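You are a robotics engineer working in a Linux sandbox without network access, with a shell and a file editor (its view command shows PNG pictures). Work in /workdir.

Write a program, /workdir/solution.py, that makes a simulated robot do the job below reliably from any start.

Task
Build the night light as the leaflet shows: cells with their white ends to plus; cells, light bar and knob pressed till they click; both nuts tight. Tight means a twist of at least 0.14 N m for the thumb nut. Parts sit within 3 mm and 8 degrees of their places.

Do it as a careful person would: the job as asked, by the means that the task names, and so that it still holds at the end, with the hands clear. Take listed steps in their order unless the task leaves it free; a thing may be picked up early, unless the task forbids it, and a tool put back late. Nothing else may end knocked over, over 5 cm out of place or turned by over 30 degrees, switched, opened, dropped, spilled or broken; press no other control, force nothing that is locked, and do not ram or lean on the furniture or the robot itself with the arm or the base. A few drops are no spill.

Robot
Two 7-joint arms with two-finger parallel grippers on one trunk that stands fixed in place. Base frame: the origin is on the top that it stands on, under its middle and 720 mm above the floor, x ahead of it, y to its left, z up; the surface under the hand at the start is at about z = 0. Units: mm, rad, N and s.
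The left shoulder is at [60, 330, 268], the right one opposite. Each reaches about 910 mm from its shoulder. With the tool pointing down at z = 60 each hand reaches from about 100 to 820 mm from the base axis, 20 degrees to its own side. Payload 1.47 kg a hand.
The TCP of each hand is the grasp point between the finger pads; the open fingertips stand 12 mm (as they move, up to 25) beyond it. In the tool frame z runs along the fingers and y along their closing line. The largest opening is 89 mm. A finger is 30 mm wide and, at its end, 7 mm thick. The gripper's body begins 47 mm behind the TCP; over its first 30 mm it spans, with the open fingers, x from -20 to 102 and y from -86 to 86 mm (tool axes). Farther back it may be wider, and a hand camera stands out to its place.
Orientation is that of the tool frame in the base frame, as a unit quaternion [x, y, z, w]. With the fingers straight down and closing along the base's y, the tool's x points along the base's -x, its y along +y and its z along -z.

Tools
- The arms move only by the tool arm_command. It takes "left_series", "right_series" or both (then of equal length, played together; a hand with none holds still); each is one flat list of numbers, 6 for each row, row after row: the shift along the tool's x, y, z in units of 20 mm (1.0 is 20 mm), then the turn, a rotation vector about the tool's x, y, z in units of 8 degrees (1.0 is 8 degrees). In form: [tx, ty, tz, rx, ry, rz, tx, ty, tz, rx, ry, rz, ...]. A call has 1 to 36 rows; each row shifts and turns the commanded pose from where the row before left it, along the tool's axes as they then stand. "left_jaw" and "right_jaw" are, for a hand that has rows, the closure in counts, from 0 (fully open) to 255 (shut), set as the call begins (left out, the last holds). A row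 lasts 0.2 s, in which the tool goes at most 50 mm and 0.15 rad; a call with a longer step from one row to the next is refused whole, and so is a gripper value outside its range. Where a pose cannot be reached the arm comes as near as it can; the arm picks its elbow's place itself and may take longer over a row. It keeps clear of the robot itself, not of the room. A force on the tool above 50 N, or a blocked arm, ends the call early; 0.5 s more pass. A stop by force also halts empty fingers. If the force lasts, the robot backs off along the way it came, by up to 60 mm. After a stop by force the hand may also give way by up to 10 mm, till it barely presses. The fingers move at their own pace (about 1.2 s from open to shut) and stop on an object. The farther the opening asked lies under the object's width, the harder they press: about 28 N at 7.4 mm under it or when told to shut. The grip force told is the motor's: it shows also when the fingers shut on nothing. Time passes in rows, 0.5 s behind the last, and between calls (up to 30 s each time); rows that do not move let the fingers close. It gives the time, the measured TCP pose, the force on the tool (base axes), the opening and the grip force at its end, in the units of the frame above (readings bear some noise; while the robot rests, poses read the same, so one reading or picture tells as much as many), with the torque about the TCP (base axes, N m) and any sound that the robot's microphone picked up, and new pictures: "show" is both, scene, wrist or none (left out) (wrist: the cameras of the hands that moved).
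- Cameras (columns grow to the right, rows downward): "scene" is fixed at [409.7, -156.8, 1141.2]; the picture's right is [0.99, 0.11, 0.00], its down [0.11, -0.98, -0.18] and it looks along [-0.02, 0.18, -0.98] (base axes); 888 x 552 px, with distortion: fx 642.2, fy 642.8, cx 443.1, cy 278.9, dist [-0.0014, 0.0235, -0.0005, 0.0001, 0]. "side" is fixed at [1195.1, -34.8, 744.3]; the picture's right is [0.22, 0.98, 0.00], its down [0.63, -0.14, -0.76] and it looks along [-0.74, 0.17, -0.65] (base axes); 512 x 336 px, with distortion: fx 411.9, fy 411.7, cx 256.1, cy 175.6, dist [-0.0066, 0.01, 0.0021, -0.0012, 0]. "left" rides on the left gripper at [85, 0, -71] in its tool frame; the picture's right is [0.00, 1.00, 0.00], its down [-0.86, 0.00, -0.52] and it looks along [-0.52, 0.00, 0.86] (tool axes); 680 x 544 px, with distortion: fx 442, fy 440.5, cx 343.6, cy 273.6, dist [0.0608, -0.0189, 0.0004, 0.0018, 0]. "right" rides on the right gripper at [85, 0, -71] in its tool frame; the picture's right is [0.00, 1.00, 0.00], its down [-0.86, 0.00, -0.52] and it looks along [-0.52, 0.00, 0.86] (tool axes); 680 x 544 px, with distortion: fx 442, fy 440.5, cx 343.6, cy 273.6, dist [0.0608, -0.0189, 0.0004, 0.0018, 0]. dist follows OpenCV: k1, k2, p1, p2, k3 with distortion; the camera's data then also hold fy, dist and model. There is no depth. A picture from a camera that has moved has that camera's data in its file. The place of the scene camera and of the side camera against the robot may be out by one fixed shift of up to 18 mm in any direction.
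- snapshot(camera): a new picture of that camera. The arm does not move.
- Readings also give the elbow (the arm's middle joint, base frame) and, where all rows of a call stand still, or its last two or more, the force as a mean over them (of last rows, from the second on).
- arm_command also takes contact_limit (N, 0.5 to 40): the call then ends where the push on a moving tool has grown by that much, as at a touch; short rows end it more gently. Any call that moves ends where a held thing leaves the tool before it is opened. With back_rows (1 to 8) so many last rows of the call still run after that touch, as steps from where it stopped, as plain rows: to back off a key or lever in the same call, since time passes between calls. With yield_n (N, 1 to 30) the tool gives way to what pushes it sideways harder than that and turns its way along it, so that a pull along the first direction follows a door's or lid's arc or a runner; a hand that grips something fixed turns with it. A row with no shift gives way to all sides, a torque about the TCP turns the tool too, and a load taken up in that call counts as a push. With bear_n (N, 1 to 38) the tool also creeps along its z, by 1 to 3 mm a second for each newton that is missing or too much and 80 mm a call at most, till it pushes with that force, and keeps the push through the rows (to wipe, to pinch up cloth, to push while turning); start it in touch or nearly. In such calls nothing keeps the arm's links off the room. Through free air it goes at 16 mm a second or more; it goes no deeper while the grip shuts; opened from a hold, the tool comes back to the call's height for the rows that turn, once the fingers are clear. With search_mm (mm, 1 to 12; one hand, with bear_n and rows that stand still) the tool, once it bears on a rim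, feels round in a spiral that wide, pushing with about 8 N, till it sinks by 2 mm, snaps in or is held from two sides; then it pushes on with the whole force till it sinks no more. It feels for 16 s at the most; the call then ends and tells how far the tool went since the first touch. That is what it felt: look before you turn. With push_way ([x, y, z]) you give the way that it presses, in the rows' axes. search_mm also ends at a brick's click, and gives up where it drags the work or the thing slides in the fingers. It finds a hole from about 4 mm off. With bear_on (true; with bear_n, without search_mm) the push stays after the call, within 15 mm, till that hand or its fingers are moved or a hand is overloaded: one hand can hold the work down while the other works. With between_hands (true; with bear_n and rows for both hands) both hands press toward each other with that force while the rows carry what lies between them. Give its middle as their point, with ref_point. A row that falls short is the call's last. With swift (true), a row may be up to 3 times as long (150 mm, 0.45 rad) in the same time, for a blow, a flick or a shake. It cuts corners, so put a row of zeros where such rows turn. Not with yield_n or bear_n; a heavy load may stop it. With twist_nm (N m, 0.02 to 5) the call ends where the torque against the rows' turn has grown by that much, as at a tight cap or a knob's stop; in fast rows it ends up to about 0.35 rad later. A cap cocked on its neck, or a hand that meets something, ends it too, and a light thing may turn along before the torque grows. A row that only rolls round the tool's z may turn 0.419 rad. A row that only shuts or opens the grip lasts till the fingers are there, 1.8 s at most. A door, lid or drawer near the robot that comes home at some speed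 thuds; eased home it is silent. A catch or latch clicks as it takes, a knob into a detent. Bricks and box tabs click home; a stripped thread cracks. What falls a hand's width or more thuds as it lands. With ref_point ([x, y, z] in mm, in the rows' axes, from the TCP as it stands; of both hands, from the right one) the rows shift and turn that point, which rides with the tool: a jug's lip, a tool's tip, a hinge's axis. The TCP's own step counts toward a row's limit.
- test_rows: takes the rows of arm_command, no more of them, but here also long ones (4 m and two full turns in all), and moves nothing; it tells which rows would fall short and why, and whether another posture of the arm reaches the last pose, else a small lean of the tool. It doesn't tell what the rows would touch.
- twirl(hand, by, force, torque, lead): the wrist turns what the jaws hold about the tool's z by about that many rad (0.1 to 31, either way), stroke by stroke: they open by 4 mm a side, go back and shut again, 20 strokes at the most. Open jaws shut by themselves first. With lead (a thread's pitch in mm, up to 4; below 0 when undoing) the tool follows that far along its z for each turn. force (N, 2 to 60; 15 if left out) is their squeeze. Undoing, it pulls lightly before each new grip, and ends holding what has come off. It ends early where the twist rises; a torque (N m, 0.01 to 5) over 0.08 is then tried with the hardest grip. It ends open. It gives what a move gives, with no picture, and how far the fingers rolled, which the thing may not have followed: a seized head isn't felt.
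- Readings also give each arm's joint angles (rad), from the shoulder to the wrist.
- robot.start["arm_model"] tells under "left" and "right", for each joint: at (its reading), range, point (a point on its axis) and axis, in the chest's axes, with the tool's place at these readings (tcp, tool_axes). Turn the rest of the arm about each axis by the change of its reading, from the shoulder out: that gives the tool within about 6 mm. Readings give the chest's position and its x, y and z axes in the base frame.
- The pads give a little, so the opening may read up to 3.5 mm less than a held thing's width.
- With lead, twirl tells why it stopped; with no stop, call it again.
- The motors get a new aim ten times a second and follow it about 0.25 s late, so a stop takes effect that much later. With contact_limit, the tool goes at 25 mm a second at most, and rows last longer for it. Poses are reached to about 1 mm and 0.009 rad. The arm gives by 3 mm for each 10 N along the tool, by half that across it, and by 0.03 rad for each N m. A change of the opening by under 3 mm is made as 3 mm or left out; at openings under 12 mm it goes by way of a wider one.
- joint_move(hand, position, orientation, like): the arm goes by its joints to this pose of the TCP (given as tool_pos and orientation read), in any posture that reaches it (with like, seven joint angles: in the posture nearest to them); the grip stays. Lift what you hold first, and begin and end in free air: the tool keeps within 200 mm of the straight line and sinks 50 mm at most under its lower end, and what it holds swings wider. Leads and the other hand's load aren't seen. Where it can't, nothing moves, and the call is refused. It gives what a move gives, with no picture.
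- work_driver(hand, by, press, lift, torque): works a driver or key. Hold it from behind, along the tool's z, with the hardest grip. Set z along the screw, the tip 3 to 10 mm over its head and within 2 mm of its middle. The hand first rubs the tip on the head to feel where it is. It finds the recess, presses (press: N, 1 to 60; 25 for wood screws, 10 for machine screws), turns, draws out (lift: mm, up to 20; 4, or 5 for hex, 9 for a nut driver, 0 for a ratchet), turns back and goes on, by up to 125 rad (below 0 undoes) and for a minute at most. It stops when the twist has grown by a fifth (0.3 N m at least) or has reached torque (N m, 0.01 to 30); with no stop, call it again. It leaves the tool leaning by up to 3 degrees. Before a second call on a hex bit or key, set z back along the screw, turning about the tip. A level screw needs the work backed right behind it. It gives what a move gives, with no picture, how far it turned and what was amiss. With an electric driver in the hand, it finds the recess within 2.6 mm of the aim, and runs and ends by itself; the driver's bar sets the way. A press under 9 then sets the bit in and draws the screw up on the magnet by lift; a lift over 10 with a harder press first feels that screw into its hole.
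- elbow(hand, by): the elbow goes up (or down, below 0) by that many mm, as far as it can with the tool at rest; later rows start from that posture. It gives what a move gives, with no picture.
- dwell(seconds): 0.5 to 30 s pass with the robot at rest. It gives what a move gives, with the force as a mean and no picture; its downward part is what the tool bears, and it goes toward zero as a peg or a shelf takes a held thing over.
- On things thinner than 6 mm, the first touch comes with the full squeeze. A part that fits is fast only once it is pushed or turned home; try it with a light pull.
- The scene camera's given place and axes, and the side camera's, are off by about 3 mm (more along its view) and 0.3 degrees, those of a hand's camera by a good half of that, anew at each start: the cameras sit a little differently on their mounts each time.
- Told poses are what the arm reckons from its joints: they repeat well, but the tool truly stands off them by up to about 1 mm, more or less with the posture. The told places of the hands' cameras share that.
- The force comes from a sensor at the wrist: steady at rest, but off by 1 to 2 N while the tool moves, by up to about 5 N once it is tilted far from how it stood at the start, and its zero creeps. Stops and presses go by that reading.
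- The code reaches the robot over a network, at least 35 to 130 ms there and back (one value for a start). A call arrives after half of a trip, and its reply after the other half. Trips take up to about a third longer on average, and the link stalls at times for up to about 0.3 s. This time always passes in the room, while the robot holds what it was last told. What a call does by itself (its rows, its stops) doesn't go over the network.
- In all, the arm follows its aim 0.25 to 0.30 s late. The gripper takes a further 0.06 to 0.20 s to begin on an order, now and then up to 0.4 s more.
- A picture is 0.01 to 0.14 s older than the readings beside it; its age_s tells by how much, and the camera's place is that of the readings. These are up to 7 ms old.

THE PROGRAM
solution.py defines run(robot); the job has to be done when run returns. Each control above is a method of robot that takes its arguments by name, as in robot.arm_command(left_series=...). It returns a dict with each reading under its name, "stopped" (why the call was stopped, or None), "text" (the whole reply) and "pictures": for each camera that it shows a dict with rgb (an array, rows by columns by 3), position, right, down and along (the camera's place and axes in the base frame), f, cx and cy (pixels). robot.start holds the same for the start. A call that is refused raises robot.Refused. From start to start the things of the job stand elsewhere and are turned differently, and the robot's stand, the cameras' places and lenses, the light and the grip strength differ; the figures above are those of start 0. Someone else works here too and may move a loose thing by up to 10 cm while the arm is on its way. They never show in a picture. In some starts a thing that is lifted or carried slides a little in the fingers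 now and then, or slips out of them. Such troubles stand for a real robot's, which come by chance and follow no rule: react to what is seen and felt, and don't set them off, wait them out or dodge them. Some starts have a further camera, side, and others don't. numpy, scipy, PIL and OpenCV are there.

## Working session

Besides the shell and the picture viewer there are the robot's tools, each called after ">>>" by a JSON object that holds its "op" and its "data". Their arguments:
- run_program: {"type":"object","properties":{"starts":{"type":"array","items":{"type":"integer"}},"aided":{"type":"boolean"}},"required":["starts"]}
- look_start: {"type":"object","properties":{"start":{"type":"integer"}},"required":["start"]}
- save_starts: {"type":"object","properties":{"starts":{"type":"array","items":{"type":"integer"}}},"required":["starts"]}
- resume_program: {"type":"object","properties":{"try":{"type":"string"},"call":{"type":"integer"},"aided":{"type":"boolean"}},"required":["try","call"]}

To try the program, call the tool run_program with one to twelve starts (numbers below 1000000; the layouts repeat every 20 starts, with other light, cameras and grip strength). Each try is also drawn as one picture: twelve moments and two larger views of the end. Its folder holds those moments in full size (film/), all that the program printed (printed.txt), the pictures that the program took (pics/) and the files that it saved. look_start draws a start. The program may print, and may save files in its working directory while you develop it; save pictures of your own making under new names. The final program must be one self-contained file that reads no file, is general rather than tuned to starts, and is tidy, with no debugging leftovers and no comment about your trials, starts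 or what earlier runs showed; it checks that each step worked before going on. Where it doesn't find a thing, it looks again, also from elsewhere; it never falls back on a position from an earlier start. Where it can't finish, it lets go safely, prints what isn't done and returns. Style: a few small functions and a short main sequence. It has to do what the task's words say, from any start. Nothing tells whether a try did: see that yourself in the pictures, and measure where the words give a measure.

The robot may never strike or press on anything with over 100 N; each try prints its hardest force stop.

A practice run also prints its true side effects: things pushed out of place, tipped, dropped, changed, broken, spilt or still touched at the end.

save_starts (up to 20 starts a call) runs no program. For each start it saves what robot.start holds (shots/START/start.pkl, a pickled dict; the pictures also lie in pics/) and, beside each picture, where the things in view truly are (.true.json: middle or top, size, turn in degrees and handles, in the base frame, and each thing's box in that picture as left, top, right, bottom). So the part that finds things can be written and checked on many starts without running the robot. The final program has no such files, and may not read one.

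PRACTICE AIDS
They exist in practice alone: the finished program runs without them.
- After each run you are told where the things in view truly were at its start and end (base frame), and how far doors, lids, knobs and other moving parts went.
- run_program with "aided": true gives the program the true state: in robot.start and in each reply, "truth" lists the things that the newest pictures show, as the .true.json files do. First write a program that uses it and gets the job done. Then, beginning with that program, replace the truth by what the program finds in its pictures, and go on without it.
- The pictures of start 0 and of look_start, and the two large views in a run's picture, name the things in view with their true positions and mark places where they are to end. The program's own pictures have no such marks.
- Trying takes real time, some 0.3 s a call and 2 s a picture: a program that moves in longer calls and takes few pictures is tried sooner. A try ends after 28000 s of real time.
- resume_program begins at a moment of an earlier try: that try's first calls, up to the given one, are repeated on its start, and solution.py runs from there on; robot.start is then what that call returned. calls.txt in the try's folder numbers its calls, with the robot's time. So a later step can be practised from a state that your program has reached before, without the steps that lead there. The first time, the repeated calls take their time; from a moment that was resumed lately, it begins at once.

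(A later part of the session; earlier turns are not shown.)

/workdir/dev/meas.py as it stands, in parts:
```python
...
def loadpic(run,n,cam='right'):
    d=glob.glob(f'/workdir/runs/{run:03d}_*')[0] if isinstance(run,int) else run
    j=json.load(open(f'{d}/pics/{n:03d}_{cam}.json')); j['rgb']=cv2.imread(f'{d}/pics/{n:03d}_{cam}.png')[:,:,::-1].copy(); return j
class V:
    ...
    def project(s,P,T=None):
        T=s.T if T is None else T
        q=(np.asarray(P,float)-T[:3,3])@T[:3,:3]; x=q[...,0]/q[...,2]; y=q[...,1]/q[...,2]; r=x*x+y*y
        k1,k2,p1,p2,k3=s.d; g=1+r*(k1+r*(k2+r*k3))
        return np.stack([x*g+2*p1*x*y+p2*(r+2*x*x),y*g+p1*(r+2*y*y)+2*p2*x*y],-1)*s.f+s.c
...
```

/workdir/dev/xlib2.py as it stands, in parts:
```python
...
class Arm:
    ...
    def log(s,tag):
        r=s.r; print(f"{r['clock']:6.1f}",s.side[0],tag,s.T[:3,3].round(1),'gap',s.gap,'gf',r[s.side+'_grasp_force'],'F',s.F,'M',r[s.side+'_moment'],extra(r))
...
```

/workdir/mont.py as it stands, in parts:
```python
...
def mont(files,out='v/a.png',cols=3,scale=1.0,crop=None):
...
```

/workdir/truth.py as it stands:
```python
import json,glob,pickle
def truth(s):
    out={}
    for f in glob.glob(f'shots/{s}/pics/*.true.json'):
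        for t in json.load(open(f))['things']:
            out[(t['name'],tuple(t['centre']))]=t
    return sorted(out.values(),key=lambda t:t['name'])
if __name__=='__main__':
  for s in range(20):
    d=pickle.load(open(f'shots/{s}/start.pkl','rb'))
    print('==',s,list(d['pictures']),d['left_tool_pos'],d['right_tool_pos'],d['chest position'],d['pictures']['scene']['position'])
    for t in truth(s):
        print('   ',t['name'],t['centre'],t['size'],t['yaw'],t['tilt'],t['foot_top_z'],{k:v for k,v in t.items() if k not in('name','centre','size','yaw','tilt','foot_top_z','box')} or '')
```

View /workdir/v/b.png

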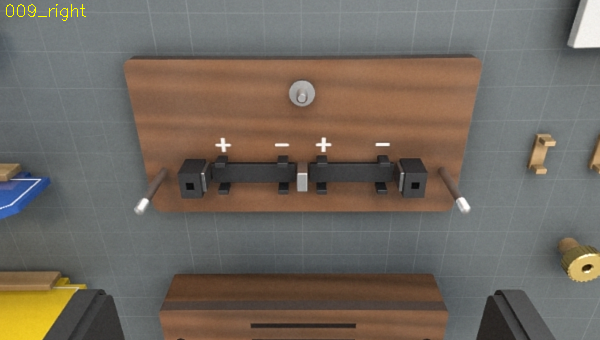

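```bash
cd /workdir; python - <<'E'
import sys; sys.path.insert(0,'dev')
from meas import *
from mont import mont
ims=[]
for n in (53,54,55,57,58,59,61):
    v=V(loadpic('runs/008_start45',n)); q=v.project([663,-213,11]).astype(int); im=v.rgb[q[1]-55:q[1]+55,q[0]-55:q[0]+55,::-1]
    ims.append(cv2.resize(np.clip(im*2.2,0,255).astype(np.uint8),None,fx=3,fy=3,interpolation=cv2.INTER_CUBIC))
for s,p in ((42,[425,-226,12]),):
  for n in (44,45):
    v=V(loadpic(f'runs/008_start{s}',n)); q=v.project(p).astype(int); im=v.rgb[q[1]-55:q[1]+55,q[0]-55:q[0]+55,::-1]
    ims.append(cv2.resize(np.clip(im*2.2,0,255).astype(np.uint8),None,fx=3,fy=3,interpolation=cv2.INTER_CUBIC))
mont(ims,cols=5)
E
```

```text
(no output)
```

View /workdir/v/a.png

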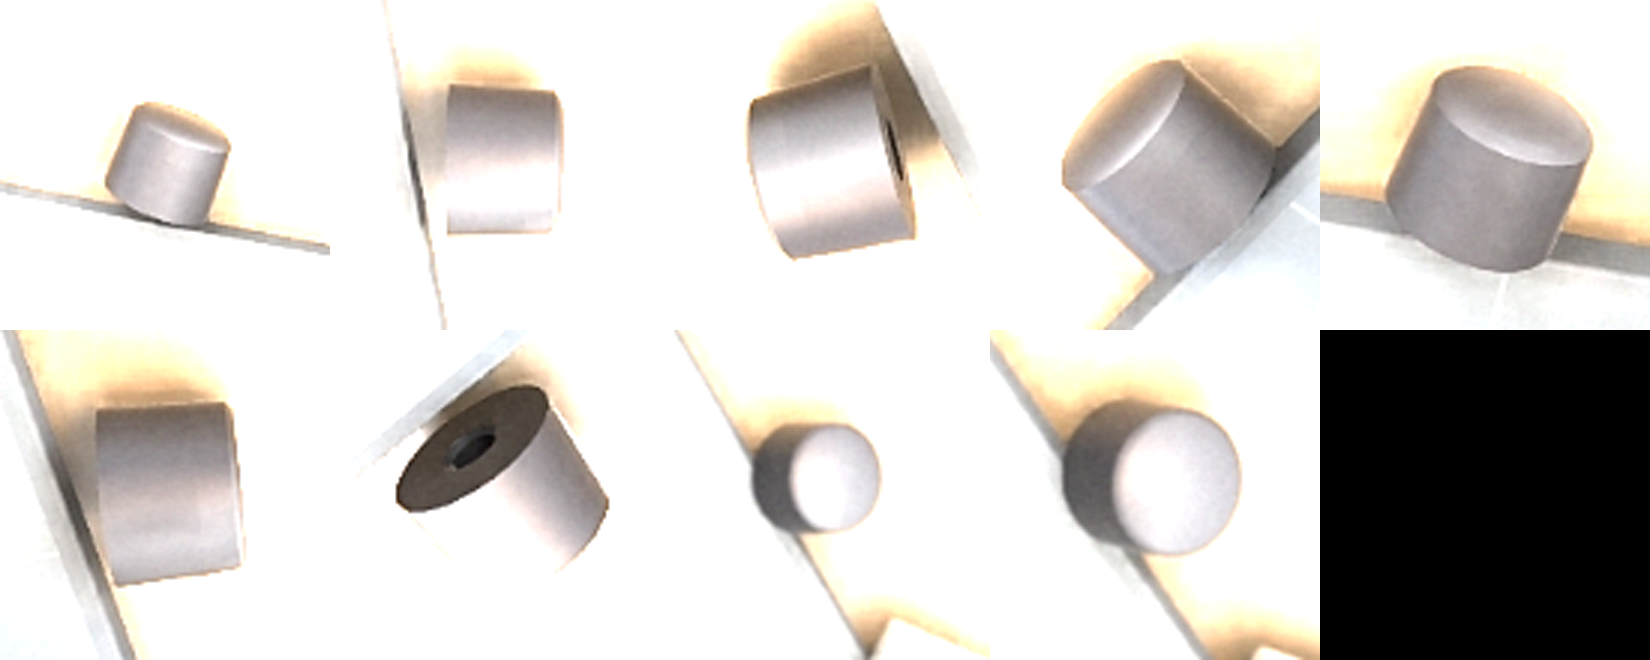

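```bash
mkdir -p /workdir/src; cd /workdir; cat > src/a_geom.py <<'E'
"""Builds the night light kit: cells, light bar, cover, thumb nuts, knob and the three panels.

Every thing is a set of coloured convex solids. The hand cameras find it by its colours and fit its edges; grasps and
paths are chosen clear of all solids; each part is measured again in the fingers before it is put in its place.
Frames are 4x4 matrices in the robot's base frame; units are mm, rad and N.
"""
from itertools import product

import cv2
import numpy as np
from numpy import pi
from numpy.linalg import inv, norm
from scipy.spatial import ConvexHull
from scipy.spatial.transform import Rotation


# ---------------------------------------------------------------------------------------------------------- geometry

def pose(place=(0, 0, 0), turn=(0, 0, 0)):
    """The frame at a place, turned by a rotation vector."""
    frame = np.eye(4)
    frame[:3, :3], frame[:3, 3] = cv2.Rodrigues(np.array(turn, float))[0], place
    return frame


def turn_of(frame):
    return Rotation.from_matrix(frame[:3, :3]).as_rotvec()


def apply(frame, points):
    return np.asarray(points, float) @ frame[:3, :3].T + frame[:3, 3]


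def moved(frame, shift=(0, 0, 0), turn=(0, 0, 0)):
    """The frame shifted, and turned about its own origin, in the base's axes."""
    return pose(frame[:3, 3] + shift, turn) @ pose(-frame[:3, 3]) @ frame


def raised(frame, height):
    return moved(frame, (0, 0, height))


def downward(place, yaw, tilt=0.0):
    """A tool frame with the fingers down and the camera on the side that yaw points to; tilt raises the camera."""
    return pose(place, (0, 0, yaw)) @ pose(turn=(pi, 0, 0)) @ pose(turn=(0, tilt, 0))


def prism(outline, low, high):
    return np.array([(x, y, z) for z in (low, high) for x, y in outline], float)


def block(length, width, low, high, x=0, y=0):
    return prism([(x + a * length / 2, y + b * width / 2) for a in (-1, 1) for b in (-1, 1)], low, high)


def drum(radius, low, high, x=0, y=0, sides=24):
    angles = np.arange(sides) * 2 * pi / sides
    return prism(zip(x + radius * np.cos(angles), y + radius * np.sin(angles)), low, high)


def grid(*axes):
    return np.stack(np.meshgrid(*axes, indexing="ij"), -1).reshape(-1, len(axes))


def depth_outside(planes, points):
    """How far points lie outside a convex solid (below 0 inside)."""
    return (points @ planes[:, :3].T + planes[:, 3]).max(-1)


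def entry(planes, eye, points, shrink=0.4):
    """The share of the way from the eye to each point at which it enters a convex solid (inf where it doesn't)."""
    height = (eye @ planes[:, :3].T + planes[:, 3] + shrink)
    rate = (points - eye) @ planes[:, :3].T + 1e-9
    first = np.where(rate < 0, -height / rate, 0).max(-1)
    last = np.where(rate > 0, -height / rate, 1).min(-1)
    return np.where(first < np.minimum(last, 1), first, np.inf)
E
sed -i 's/    return np.array(\[(x, y, z) for z in (low, high) for x, y in outline\], float)/    return np.array([(x, y, z) for x, y in outline for z in (low, high)], float)/' src/a_geom.py
cat > dev/c1.py <<'E'
# colour statistics at true places
import sys,glob; sys.path.insert(0,'dev'); sys.path.insert(0,'.')
from meas import *
from truth import truth
import collections
S=collections.defaultdict(list)
for d in sorted(glob.glob('runs/008_*')):
    s=int(d.split('start')[1]); T={}
    for t in truth(s%20)+truth(s%20+20): T[t['name'],tuple(np.round(np.array(t['centre'])/6))]=t
    b=[t for t in T.values() if 'board' in t['name']][0]; B=pose([*b['centre'][:2],0],[0,0,np.radians(b['yaw'])])
    pts=[('board',apply(B,[u,v,10])) for u,v in((-130,20),(125,-40),(130,60),(270,-130),(280,40),(-120,-90))]+[('table',apply(B,[u,v,0])) for u,v in((330,0),(330,100),(150,-190),(-400,80))]
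    pts+=[('walnut',apply(B,[u,-60,20])) for u in(-60,40,70)]+[('brass',apply(B,[u+k,50,36])) for u in(-245,-180) for k in(-6,6)]+[('label',apply(B,[-62,-141,10]))]
    for t in T.values():
        c=np.array(t['centre']); F=pose(c,[0,0,np.radians(t['yaw'])]); n=t['name']
        if 'knob' in n: pts.append(('dark',c))
        if 'cell' in n and t['foot_top_z'][1]-t['foot_top_z'][0]<16: pts+=[('green',apply(F,[-8,0,0])),('cellwhite',apply(F,[18.5,0,0]))]
        if 'bar' in n: pts+=[('white',apply(F,[k,0,3])) for k in(-52,52)]
        if 'panel' in n: pts.append((n.split()[0],c))
        if 'leaflet' in n: pts+=[('sheet',apply(F,[k,-94,-128])) for k in(-200,0,200)]
    for f in sorted(glob.glob(d+'/pics/*_[lr]*.png')):
        n,c=f.split('/')[-1][:-4].split('_')
        if n=='000': continue
        v=V(loadpic(d,int(n),c)); im=cv2.blur(v.rgb.astype(np.float32),(3,3)); med=np.median(im[:350].reshape(-1,3),0)
        for k,p in pts:
            z=(p-v.T[:3,3])@v.T[:3,2]; q=v.project(p)
            if z>50 and np.hypot(*((p-v.T[:3,3])@v.T[:3,:2]))<z and 3<q[0]<676 and 3<q[1]<335: S[k].append([*im[int(round(q[1])),int(round(q[0]))],med.mean(),s*2+(c=='left')])
np.set_printoptions(linewidth=200,suppress=True,precision=3)
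S={k:np.array(a) for k,a in S.items()}
import pickle; pickle.dump(S,open('dev/col.pkl','wb'))
b=S['board']; G={c:np.median(b[b[:,4]==c,:3]/b[b[:,4]==c,:3].mean(1,keepdims=True),0) for c in set(b[:,4])}; g=np.array(list(G.values())); print('board chroma',g.mean(0),g.std(0),g.min(0),g.max(0))
for k,a in S.items():
    c=a[:,:3]/np.array([G[i] for i in a[:,4]])*g.mean(0); l=np.log(c+2); P=lambda x:np.percentile(x,[5,50,95])
    print(f'{k:10}',len(a),'rgb',np.median(c,0).round(0),'mean',P(c.mean(1)).round(0),'r/g',P(l[:,0]-l[:,1]),'b/g',P(l[:,2]-l[:,1]),'raw r/g',P(np.log(a[:,0]/a[:,1])),'b/g',P(np.log((a[:,2]+2)/a[:,1])))
E
python dev/c1.py
```

```text
board chroma [0.972 1.009 1.019] [0.026 0.006 0.023] [0.924 1.001 0.975] [1.024 1.022 1.054]
board      389 rgb [132. 137. 138.] mean [109. 136. 188.] r/g [-0.052 -0.037 -0.018] b/g [-0.005  0.009  0.023] raw r/g [-0.094 -0.035  0.014] b/g [-0.018  0.023  0.055]
table      155 rgb [213. 185. 148.] mean [155. 182. 244.] r/g [0.009 0.138 0.151] b/g [-0.238 -0.214 -0.127] raw r/g [0.    0.133 0.189] b/g [-0.249 -0.198 -0.125]
walnut     268 rgb [170. 127. 100.] mean [103. 132. 181.] r/g [0.206 0.283 0.331] b/g [-0.292 -0.233 -0.164] raw r/g [0.19  0.28  0.364] b/g [-0.284 -0.218 -0.144]
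brass      286 rgb [232. 205. 128.] mean [132. 189. 254.] r/g [-0.012  0.13   0.163] b/g [-0.524 -0.466 -0.024] raw r/g [0.    0.104 0.195] b/g [-0.525 -0.452 -0.003]
green      50 rgb [ 93. 163. 122.] mean [102. 125. 183.] r/g [-0.747 -0.56  -0.041] b/g [-0.348 -0.296  0.009] raw r/g [-0.775 -0.587 -0.064] b/g [-0.336 -0.274  0.041]
cellwhite  45 rgb [250. 252. 246.] mean [136. 253. 255.] r/g [-0.043 -0.001  0.058] b/g [-0.042 -0.013  0.012] raw r/g [-0.067 -0.     0.034] b/g [-0.025  0.005  0.042]
dark       65 rgb [79. 77. 78.] mean [ 52.  78. 124.] r/g [0.002 0.021 0.049] b/g [-0.013  0.003  0.023] raw r/g [-0.038  0.029  0.078] b/g [-0.017  0.029  0.073]
white      136 rgb [250. 253. 249.] mean [234. 254. 255.] r/g [-0.029  0.006  0.051] b/g [-0.035 -0.009  0.039] raw r/g [-0.018  0.     0.035] b/g [-0.026  0.007  0.01 ]
sheet      121 rgb [210. 200. 188.] mean [ 67. 199. 247.] r/g [0.011 0.05  0.277] b/g [-0.174 -0.07  -0.028] raw r/g [-0.002  0.061  0.278] b/g [-0.14  -0.057 -0.02 ]
label      78 rgb [250. 252. 241.] mean [121. 250. 255.] r/g [-0.029  0.016  0.272] b/g [-0.278 -0.034  0.007] raw r/g [-0.019  0.001  0.342] b/g [-0.221 -0.027  0.009]
forest     49 rgb [ 89. 134.  80.] mean [ 76. 101. 157.] r/g [-0.697 -0.44  -0.08 ] b/g [-0.689 -0.492 -0.277] raw r/g [-0.735 -0.434 -0.066] b/g [-0.674 -0.482 -0.297]
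mountain   58 rgb [ 81. 111. 176.] mean [ 59. 123. 190.] r/g [-0.629 -0.347  0.113] b/g [0.069 0.415 0.617] raw r/g [-0.639 -0.334  0.109] b/g [0.076 0.443 0.648]
sun        50 rgb [232. 198.  57.] mean [ 88. 162. 187.] r/g [0.074 0.162 0.189] b/g [-1.607 -1.105 -0.642] raw r/g [0.062 0.166 0.215] b/g [-1.623 -1.082 -0.619]
```

```bash
cd /workdir; ls; cat src/a_geom.py
```

```text
dev
mont.py
pics
pr.sh
runs
shots
solution.py
src
start0
truth.py
v
"""Builds the night light kit: cells, light bar, cover, thumb nuts, knob and the three panels.

Every thing is a set of coloured convex solids. The hand cameras find it by its colours and fit its edges; grasps and
paths are chosen clear of all solids; each part is measured again in the fingers before it is put in its place.
Frames are 4x4 matrices in the robot's base frame; units are mm, rad and N.
"""
from itertools import product

import cv2
import numpy as np
from numpy import pi
from numpy.linalg import inv, norm
from scipy.spatial import ConvexHull
from scipy.spatial.transform import Rotation


# ---------------------------------------------------------------------------------------------------------- geometry

def pose(place=(0, 0, 0), turn=(0, 0, 0)):
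    """The frame at a place, turned by a rotation vector."""
    frame = np.eye(4)
    frame[:3, :3], frame[:3, 3] = cv2.Rodrigues(np.array(turn, float))[0], place
    return frame


def turn_of(frame):
    return Rotation.from_matrix(frame[:3, :3]).as_rotvec()


def apply(frame, points):
    return np.asarray(points, float) @ frame[:3, :3].T + frame[:3, 3]


def moved(frame, shift=(0, 0, 0), turn=(0, 0, 0)):
    """The frame shifted, and turned about its own origin, in the base's axes."""
    return pose(frame[:3, 3] + shift, turn) @ pose(-frame[:3, 3]) @ frame


def raised(frame, height):
    return moved(frame, (0, 0, height))


def downward(place, yaw, tilt=0.0):
    """A tool frame with the fingers down and the camera on the side that yaw points to; tilt raises the camera."""
    return pose(place, (0, 0, yaw)) @ pose(turn=(pi, 0, 0)) @ pose(turn=(0, tilt, 0))


def prism(outline, low, high):
    return np.array([(x, y, z) for x, y in outline for z in (low, high)], float)


def block(length, width, low, high, x=0, y=0):
    return prism([(x + a * length / 2, y + b * width / 2) for a in (-1, 1) for b in (-1, 1)], low, high)


def drum(radius, low, high, x=0, y=0, sides=24):
    angles = np.arange(sides) * 2 * pi / sides
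    return prism(zip(x + radius * np.cos(angles), y + radius * np.sin(angles)), low, high)


def grid(*axes):
    return np.stack(np.meshgrid(*axes, indexing="ij"), -1).reshape(-1, len(axes))


def depth_outside(planes, points):
    """How far points lie outside a convex solid (below 0 inside)."""
    return (points @ planes[:, :3].T + planes[:, 3]).max(-1)


def entry(planes, eye, points, shrink=0.4):
    """The share of the way from the eye to each point at which it enters a convex solid (inf where it doesn't)."""
    height = (eye @ planes[:, :3].T + planes[:, 3] + shrink)
    rate = (points - eye) @ planes[:, :3].T + 1e-9
    first = np.where(rate < 0, -height / rate, 0).max(-1)
    last = np.where(rate > 0, -height / rate, 1).min(-1)
    return np.where(first < np.minimum(last, 1), first, np.inf)
```

```bash
cd /workdir; cat dev/meas.py; cat dev/kin.py; cat dev/xlib2.py; cat dev/x6.py; cat truth.py mont.py pr.sh
```

```text
import numpy as np, cv2, json, glob
from scipy.spatial.transform import Rotation as Rot
from scipy.optimize import least_squares
def pose(p=(0,0,0), r=(0,0,0)):
    T=np.eye(4); T[:3,:3]=Rot.from_rotvec(np.array(r,float)).as_matrix(); T[:3,3]=p; return T
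def apply(T,P): return np.asarray(P,float)@T[:3,:3].T+T[:3,3]
inv=np.linalg.inv
def loadpic(run,n,cam='right'):
    d=glob.glob(f'/workdir/runs/{run:03d}_*')[0] if isinstance(run,int) else run
    j=json.load(open(f'{d}/pics/{n:03d}_{cam}.json')); j['rgb']=cv2.imread(f'{d}/pics/{n:03d}_{cam}.png')[:,:,::-1].copy(); return j
class V:
    def __init__(s,j):
        s.j=j; s.rgb=j['rgb']; s.told=np.eye(4)
        s.told[:3,:3]=Rot.from_matrix(np.column_stack([j['right'],j['down'],j['along']])).as_matrix(); s.told[:3,3]=j['position']; s.T=s.told
        s.f=np.array([j['f'],j['fy']]); s.c=np.array([j['cx'],j['cy']]); s.d=np.array(j['dist'],float)
    def project(s,P,T=None):
        T=s.T if T is None else T
        q=(np.asarray(P,float)-T[:3,3])@T[:3,:3]; x=q[...,0]/q[...,2]; y=q[...,1]/q[...,2]; r=x*x+y*y
        k1,k2,p1,p2,k3=s.d; g=1+r*(k1+r*(k2+r*k3))
        return np.stack([x*g+2*p1*x*y+p2*(r+2*x*x),y*g+p1*(r+2*y*y)+2*p2*x*y],-1)*s.f+s.c
    def ray(s,px):
        K=np.array([[s.f[0],0,s.c[0]],[0,s.f[1],s.c[1]],[0,0,1]])
        u=cv2.undistortPoints(np.array(px,float).reshape(-1,1,2),K,s.d).reshape(-1,2)
        d=np.column_stack([u,np.ones(len(u))])@s.T[:3,:3].T; return d/np.linalg.norm(d,axis=1)[:,None]
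    def onz(s,px,z):
        d=s.ray(px); return s.T[:3,3]+d*((z-s.T[2,3])/d[:,2])[:,None]
def tri(obs):
    A=np.zeros((3,3)); b=np.zeros(3)
    for v,px in obs:
        d=v.ray(px)[0]; M=np.eye(3)-np.outer(d,d); A+=M; b+=M@v.T[:3,3]
    return np.linalg.solve(A,b)
def ortho(v,T,xr,yr,res):
    x=np.arange(xr[0],xr[1],res); y=np.arange(yr[1],yr[0],-res); X,Y=np.meshgrid(x,y)
    p=v.project(apply(T,np.stack([X,Y,0*X],-1))).astype(np.float32)
    return cv2.remap(v.rgb,p[...,0],p[...,1],cv2.INTER_CUBIC)[:,:,::-1].copy()
def grid(im,xr,yr,res,step=10):
    for x in np.arange(np.ceil(xr[0]/step)*step,xr[1],step):
        c=int(round((x-xr[0])/res)); im[::4,min(c,im.shape[1]-1)]=(0,255,255); cv2.putText(im,f'{x:.0f}',(c+1,10),0,0.35,(0,255,255),1)
    for y in np.arange(np.ceil(yr[0]/step)*step,yr[1],step):
        r=int(round((yr[1]-y)/res)); im[min(r,im.shape[0]-1),::4]=(0,255,255); cv2.putText(im,f'{y:.0f}',(1,r-2),0,0.35,(0,255,255),1)
    return im
SH={'white':lambda r,g,b:np.minimum(np.minimum(r,g),b),'dark':lambda r,g,b:-(r+g+b)/3,'walnut':lambda r,g,b:r-(g+b)/2,
 'green':lambda r,g,b:g-r,'yellow':lambda r,g,b:(r+g)/2-b,'blue':lambda r,g,b:b-r,'light':lambda r,g,b:(r+g+b)/3,'grey':lambda r,g,b:b-r}
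def shade(v,k):
    if not hasattr(v,'ch'): v.ch={}
    if k not in v.ch: v.ch[k]=cv2.GaussianBlur(SH[k](*np.moveaxis(v.rgb.astype(np.float32),2,0)),(0,0),0.7)
    return v.ch[k]
def rect(x,y,z,w,h): return np.array([[x+a*w/2,y+b*h/2,z] for a,b in((-1,-1),(1,-1),(1,1),(-1,1))],float)
def disc(x,y,z,r,n=32):
    a=np.arange(n)*2*np.pi/n; return np.column_stack([x+r*np.cos(a),y+r*np.sin(a),np.full(n,z)])
def outline(v,P,T,step=3):
    q=v.project(P,T); h=cv2.convexHull(q.astype(np.float32),returnPoints=False).ravel(); h2=np.roll(h,-1)
    e=q[h2]-q[h]; L=np.linalg.norm(e,axis=1); cum=np.r_[0,np.cumsum(L)]
    t=np.arange(step/2,cum[-1],max(step,cum[-1]/150)); k=np.searchsorted(cum,t)-1; f=(t-cum[k])/L[k]
    n=np.column_stack([e[k,1],-e[k,0]])/L[k,None]
    ok=(L[k]<6)|((f*L[k]>1.5)&((1-f)*L[k]>1.5)) if len(P)>8 else ((f*L[k]>1.5)&((1-f)*L[k]>1.5))
    return h[k][ok],h2[k][ok],f[ok],n[ok]
def edges(img,p,n,r):
    s=np.arange(-r-1,r+1.01,0.5); g=(p[:,None]+s[None,:,None]*n[:,None]).astype(np.float32)
    pr=cv2.remap(img,g[...,0],g[...,1],cv2.INTER_CUBIC,borderValue=np.nan)
    d=np.nan_to_num(pr[:,:-2]-pr[:,2:]); s=s[1:-1]
    k=np.argmax((d*np.exp(-0.5*(s/r)**2))[:,1:-1],1)+1; i=np.arange(len(k))
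    a,b,c=d[i,k-1],d[i,k],d[i,k+1]; ok=(b>=a)&(b>=c)&(b>2)
    t=s[k]+0.5*np.clip((a-c)/np.minimum(2*(a-2*b+c),-1e-6),-.5,.5)
    return p+t[:,None]*n,np.where(ok,np.minimum(b/10,1),0)
def fitfree(vs,model,p0,free,ranges=(6,3,2,2),cal=None,freecal=False,mask=None,draw=None):
    p=dict(p0); c=np.zeros(6) if cal is None else np.array(cal)
    for r in ranges:
        obs=[]; pat=model(p)
        for v in vs:
            T=v.told@pose(c[:3],c[3:])
            for m,(P,k) in enumerate(pat):
                i,j,f,n=outline(v,P,T)
                if not len(i): continue
                X=P[i]+f[:,None]*(P[j]-P[i]); q0=v.project(X,T); q,w=edges(shade(v,k),q0,n,r); ok=w>0.2
                if mask: ok&=mask(v,q0)
                if ok.any(): obs.append((v,m,i[ok],j[ok],f[ok],n[ok],q[ok],w[ok]))
        def res(x):
            pp=dict(p); pp.update(zip(free,x)); pat=model(pp); cc=x[len(free):] if freecal else c; C=pose(cc[:3],cc[3:])
            out=[]
            for v,m,i,j,f,n,q,w in obs:
                P=pat[m][0]; out.append(w*((v.project(P[i]+f[:,None]*(P[j]-P[i]),v.told@C)-q)*n).sum(1))
            if freecal: out+=[cc[:3]/2*2,cc[3:]/.003*2]
            return np.concatenate(out)
        s=least_squares(res,np.r_[[p[k] for k in free],c if freecal else []],loss='cauchy',f_scale=r/5,x_scale='jac',max_nfev=15)
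        p.update(zip(free,s.x)); c=s.x[len(free):] if freecal else c
    print({k:round(float(p[k]),2) for k in free},'cal',c[:3].round(2),np.degrees(c[3:]).round(3),'mad',np.median(abs(s.fun)).round(3),len(s.fun))
    return p,c
def overlay(v,pat,c=np.zeros(6),sc=2):
    im=cv2.resize(v.rgb[:,:,::-1],None,fx=sc,fy=sc,interpolation=cv2.INTER_CUBIC); T=v.told@pose(c[:3],c[3:])
    for P,k in pat:
        i,j,f,n=outline(v,P,T,2)
        for q in (v.project(P[i]+f[:,None]*(P[j]-P[i]),T)+.5)*sc-.5:
            if 0<=q[0]<im.shape[1]-1 and 0<=q[1]<im.shape[0]-1: im[int(round(q[1])),int(round(q[0]))]=(255,0,255)
    return im
import numpy as np,pickle
from scipy.spatial.transform import Rotation as Rot
def chain(m,q):
    T=np.eye(4); pts=[];ax=[]
    for a,p,d in zip(np.array(m['axis']),np.array(m['point']),np.array(q)-m['at']):
        pts.append(T[:3,:3]@p+T[:3,3]); ax.append(T[:3,:3]@a)
        S=np.eye(4); S[:3,:3]=Rot.from_rotvec(a*d).as_matrix(); S[:3,3]=p-S[:3,:3]@p; T=T@S
    return np.array(pts),np.array(ax),T[:3,:3]@m['tcp']+T[:3,3]
if __name__=='__main__':
    m=pickle.load(open('/workdir/shots/12/start.pkl','rb'))['arm_model']['right']
    pts,ax,tcp=chain(m,[1.203, 0.731, -0.572, 1.642, 0.461, 0.908, -1.101]); print(tcp+[0,0,268])
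    J=np.cross(ax,tcp-pts).T; K=np.array([1500,1500,1000,1000,1000,800,800])*1e3
    C=J@np.diag(1/K)@J.T; print(C.round(3)); print(C@[-12.1,-8.7,35.6],'seen 2.0 2.7 21.6')
import numpy as np, cv2, pickle, time
from scipy.spatial.transform import Rotation as Rot
inv=np.linalg.inv
def pose(p=(0,0,0), r=(0,0,0)):
    T=np.eye(4); T[:3,:3]=Rot.from_rotvec(np.array(r,float)).as_matrix(); T[:3,3]=p; return T
def down(p,phi,tilt=0.0): return pose(p,[0,0,phi])@pose(r=[np.pi,0,0])@pose(r=[0,tilt,0])
def up(T,h): return pose([0,0,h])@T
def tip(gap): return -29.7+np.sqrt(55**2-((gap-17.5)/2)**2)
def extra(r):
    return ' | '.join(l for l in r['text'].split('\n') if not l.startswith(('left_','right_','chest','clock','left joints','right joints')))[:600]
class Arm:
    def __init__(s,robot,side):
        s.robot=robot; s.side=side; s.take(robot.start); s.aim=s.T.copy()
        s.sh=np.array([60,330 if side=='left' else -330,268.])
    def take(s,r):
        s.r=r; s.T=pose(r[s.side+'_tool_pos'],Rot.from_quat(r[s.side+'_orientation']).as_rotvec())
        s.q=np.array(r[s.side+'_joint angles']); s.gap=r[s.side+'_finger_gap']; s.F=np.array(r[s.side+'_ft_force'])
    def log(s,tag):
        r=s.r; print(f"{r['clock']:6.1f}",s.side[0],tag,s.T[:3,3].round(1),'gap',s.gap,'gf',r[s.side+'_grasp_force'],'F',s.F,'M',r[s.side+'_moment'],extra(r))
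    def rows(s,G,step=45,ang=0.14):
        A=s.aim; az=lambda M:np.arctan2(M[1,1],M[0,1]); bear=lambda M:np.arctan2(*(M[:3,3]-s.sh)[1::-1])
        d=(az(G)-az(A)+np.pi)%(2*np.pi)-np.pi; sg=1 if s.side=='left' else -1
        q7=s.q[6]+sg*(d-bear(G)+bear(A))
        if abs(q7)>3.2: d-=sg*np.sign(q7)*2*np.pi
        rest=Rot.from_matrix((pose(r=[0,0,d])@A)[:3,:3].T@G[:3,:3]).as_rotvec()
        n=int(max(1,np.ceil(np.linalg.norm(G[:3,3]-A[:3,3])/step),np.ceil(np.hypot(d,np.linalg.norm(rest))/ang)))
        out=[]; P=A
        for i in range(1,n+1):
            t=i/n; N=pose(r=[0,0,d*t])@A@pose(r=rest*t); N[:3,3]=A[:3,3]+(G-A)[:3,3]*t; D=inv(P)@N; P=N
            out.append(list(D[:3,3]/20)+list(Rot.from_matrix(D[:3,:3]).as_rotvec()/np.radians(8)))
        return out
    def send(s,rows,gap=None,**k):
        a={s.side+'_series':[float(x) for r in rows for x in r]}
        if gap is not None: a[s.side+'_jaw']=int(np.clip(round(255*(1-gap/88.9)),0,255))
        r=s.robot.arm_command(**a,**k); s.take(r); return r
    def go(s,G,gap=None,step=45,show=None,hold=1,**k):
        rows=s.rows(G,step)+[[0]*6]*hold
        while rows:
            kk=dict(k)
            if show and len(rows)<=36: kk['show']=show
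            r=s.send(rows[:36],gap,**kk); rows=rows[36:]
            if r['stopped']: break
        s.aim=s.T.copy() if r['stopped'] else G.copy()
        s.log(f'go err {(s.T-G)[:3,3].round(1)}')
        return r
    def exact(s,G,show=None):
        for i in range(4):
            s.go(G)
            if np.linalg.norm((s.T-G)[:2,3])<0.4: break
            s.aim[:3,3]+=0.7*(s.T-s.aim)[:3,3]
        if show: s.robot.snapshot(camera=s.side)
    def grip(s,gap,**k):
        r=s.send([[0]*6],gap,**k); s.log('grip'); return r
    def bear(s,n,rows=5,**k):
        r=s.send([[0]*6]*rows,bear_n=n,**k); s.aim=s.T.copy(); s.log(f'bear {n}'); return r
    def pick(s,G,opening,H=110):
        s.go(up(s.aim,max(0,H+G[2,3]-s.aim[2,3]))); s.go(up(G,H),opening); s.exact(up(G,25),show=True); s.go(G,step=8); s.grip(0); s.go(up(G,30),step=8); s.go(up(G,H),show='wrist')
    def give(s):
        m=s.robot.start['arm_model'][s.side]; T=np.eye(4); pts=[];ax=[]
        for a,p,d in zip(np.array(m['axis']),np.array(m['point']),s.q-m['at']):
            pts.append(T[:3,:3]@p+T[:3,3]); ax.append(T[:3,:3]@a)
            T=T@pose(p)@pose(r=a*d)@pose(-p)
        J=np.cross(ax,T[:3,:3]@m['tcp']+T[:3,3]-np.array(pts)).T
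        return J@np.diag(1e-3/np.array([1500,1500,1000,1000,1000,800,800]))@J.T+np.diag([.15,.15,.3])
    def push(s,n,**k):
        d=-s.give()@(np.array([0,0,n])-s.F); return s.go(pose(d)@s.aim,step=1.5,hold=2,**k)
    def press(s,top=36):
        for n in range(4,top+1,4):
            r=s.push(n)
            if 'heard' in r['text']: break
        s.push(0)
    def rebase(s,h=30,gap=None):
        s.go(up(s.aim,h),gap,hold=2); s.aim=s.T.copy()
def tr(A,name): print([(t['name'],t['centre'],t['yaw'],t['tilt'],t['foot_top_z']) for t in A.r['truth'] if name in t['name'] or 'base' in t['name']])
def things(A):
    return A.r.get('truth',[])
def run(robot):
    R=Arm(robot,'right'); L=Arm(robot,'left'); pi=np.pi
    known={}
    def note(r):
        for t in r.get('truth',[]):
            known[(t['name'],tuple(np.round(np.array(t['centre'])/15)))]=t
    note(robot.start)
    def bearing(A,p): return np.arctan2(p[1]-A.sh[1],p[0]-A.sh[0])
    def park(A):
        A.go(up(A.aim,max(0,380-A.aim[2,3])),hold=0); p=[270,np.sign(A.sh[1])*470,380]; A.go(down(p,bearing(A,p)),hold=0)
    def shot(A,G,tag):
        r=A.go(G,show='wrist'); note(r); print('SHOT',tag,A.side,r[A.side+'_elbow'],A.q)
    for A in (R,L): A.go(up(A.aim,max(0,380-A.aim[2,3])),hold=0)
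    park(R); park(L)
    for A,s in ((R,-1),(L,1)):
        for x,y,z in ((230,130,430),(520,150,380),(500,0,380)):
            p=[x,s*y,z]; shot(A,down(p,0,0.54),'survey')
        park(A)
    T=list(known.values()); leaf=[t for t in T if 'leaflet' in t['name']]
    board=[t for t in T if 'board' in t['name']][0]; by=np.radians(board['yaw'])
    def near_leaf(p,m):
        if not leaf: return p[1]>40 and p[0]>450
        a=np.radians(leaf[0]['yaw']); d=np.array(p[:2])-leaf[0]['centre'][:2]
        u=d[0]*np.cos(a)+d[1]*np.sin(a); v=-d[0]*np.sin(a)+d[1]*np.cos(a)
        return np.hypot(max(abs(u)-210,0),max(abs(v)-96,0))<m
    for A in (R,L):
        used=False
        for t in T:
            n=t['name']; p=np.array(t['centre'])
            if any(w in n for w in ('leaflet','board')): continue
            far=np.hypot(*(p-R.sh)[:2])>660 or 'panel' in n
            if far!=(A is L) or near_leaf(p,45) or np.hypot(*(p-A.sh)[:2])<230 or np.hypot(*p[:2])<170: continue
            b=bearing(A,p); top=t['foot_top_z'][1]; used=True
            close=near_leaf(p,120)
            phi=by-pi/2 if close or 'panel' in n else b
            if abs((phi-b+pi)%(2*pi)-pi)>2.4: continue
            A.go(up(A.aim,max(0,(300 if close or near_leaf(A.aim[:3,3],120) else 200)-A.aim[2,3])),hold=0)
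            A.go(down([p[0],p[1],max(A.aim[2,3],top+170)],phi),hold=0)
            shot(A,down([p[0],p[1],top+170],phi),'hover '+n)
            if not close and 'panel' not in n:
                a=np.radians(t['yaw']); a=b+(a-b+pi/2)%pi-pi/2
                shot(A,down([p[0],p[1],max(top,58 if 'knob' in n else 0)+55],a),'close '+n)
            if 'knob' in n and t['tilt']>60 and not close:
                for k in (-2,-1,0,1,2):
                    shot(A,down([p[0],p[1],top+55],b+k*1.1),'round '+n)
        if used: park(A)
import json,glob,pickle
def truth(s):
    out={}
    for f in glob.glob(f'shots/{s}/pics/*.true.json'):
        for t in json.load(open(f))['things']:
            out[(t['name'],tuple(t['centre']))]=t
    return sorted(out.values(),key=lambda t:t['name'])
if __name__=='__main__':
  for s in range(20):
    d=pickle.load(open(f'shots/{s}/start.pkl','rb'))
    print('==',s,list(d['pictures']),d['left_tool_pos'],d['right_tool_pos'],d['chest position'],d['pictures']['scene']['position'])
    for t in truth(s):
        print('   ',t['name'],t['centre'],t['size'],t['yaw'],t['tilt'],t['foot_top_z'],{k:v for k,v in t.items() if k not in('name','centre','size','yaw','tilt','foot_top_z','box')} or '')
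import sys,cv2,numpy as np
def mont(files,out='v/a.png',cols=3,scale=1.0,crop=None):
    ims=[cv2.imread(f) if isinstance(f,str) else f for f in files]
    if crop: ims=[i[crop[1]:crop[3],crop[0]:crop[2]] for i in ims]
    ims=[cv2.resize(i,None,fx=scale,fy=scale,interpolation=cv2.INTER_CUBIC if scale>1 else cv2.INTER_AREA) for i in ims]
    h=max(i.shape[0] for i in ims); w=max(i.shape[1] for i in ims)
    rows=(len(ims)+cols-1)//cols; M=np.zeros((rows*h,min(cols,len(ims))*w,3),np.uint8)
    for k,i in enumerate(ims):
        M[k//cols*h:k//cols*h+i.shape[0],k%cols*w:k%cols*w+i.shape[1]]=i
        if isinstance(files[k],str): cv2.putText(M,files[k].split('/')[-1][:-4],(k%cols*w+4,k//cols*h+16),0,0.55,(0,255,255),1)
    cv2.imwrite(out,M)
if __name__=='__main__':
    import glob
    d=sys.argv[1]; ids=sys.argv[2].split(','); cols=int(sys.argv[3]) if len(sys.argv)>3 else 3
    sc=float(sys.argv[4]) if len(sys.argv)>4 else 1; crop=list(map(int,sys.argv[5].split(','))) if len(sys.argv)>5 else None
    d=glob.glob(f'runs/{int(d):03d}_*')[0] if d.isdigit() else d
    fs=[]
    for i in ids:
        n,_,c=i.partition(':')
        fs+=sorted(glob.glob(f'{d}/pics/{int(n):03d}_{c}*.png'))
    mont(fs,cols=cols,scale=sc,crop=crop)
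#!/bin/bash
cat runs/$(printf %03d $1)_*/printed.txt | grep -v '^left\|^right\|^chest' | sed 's/; the commanded pose now.*//; s/ (.* hand): the force on the tool changed by as much as was asked//' | cut -c1-${2:-300}
```

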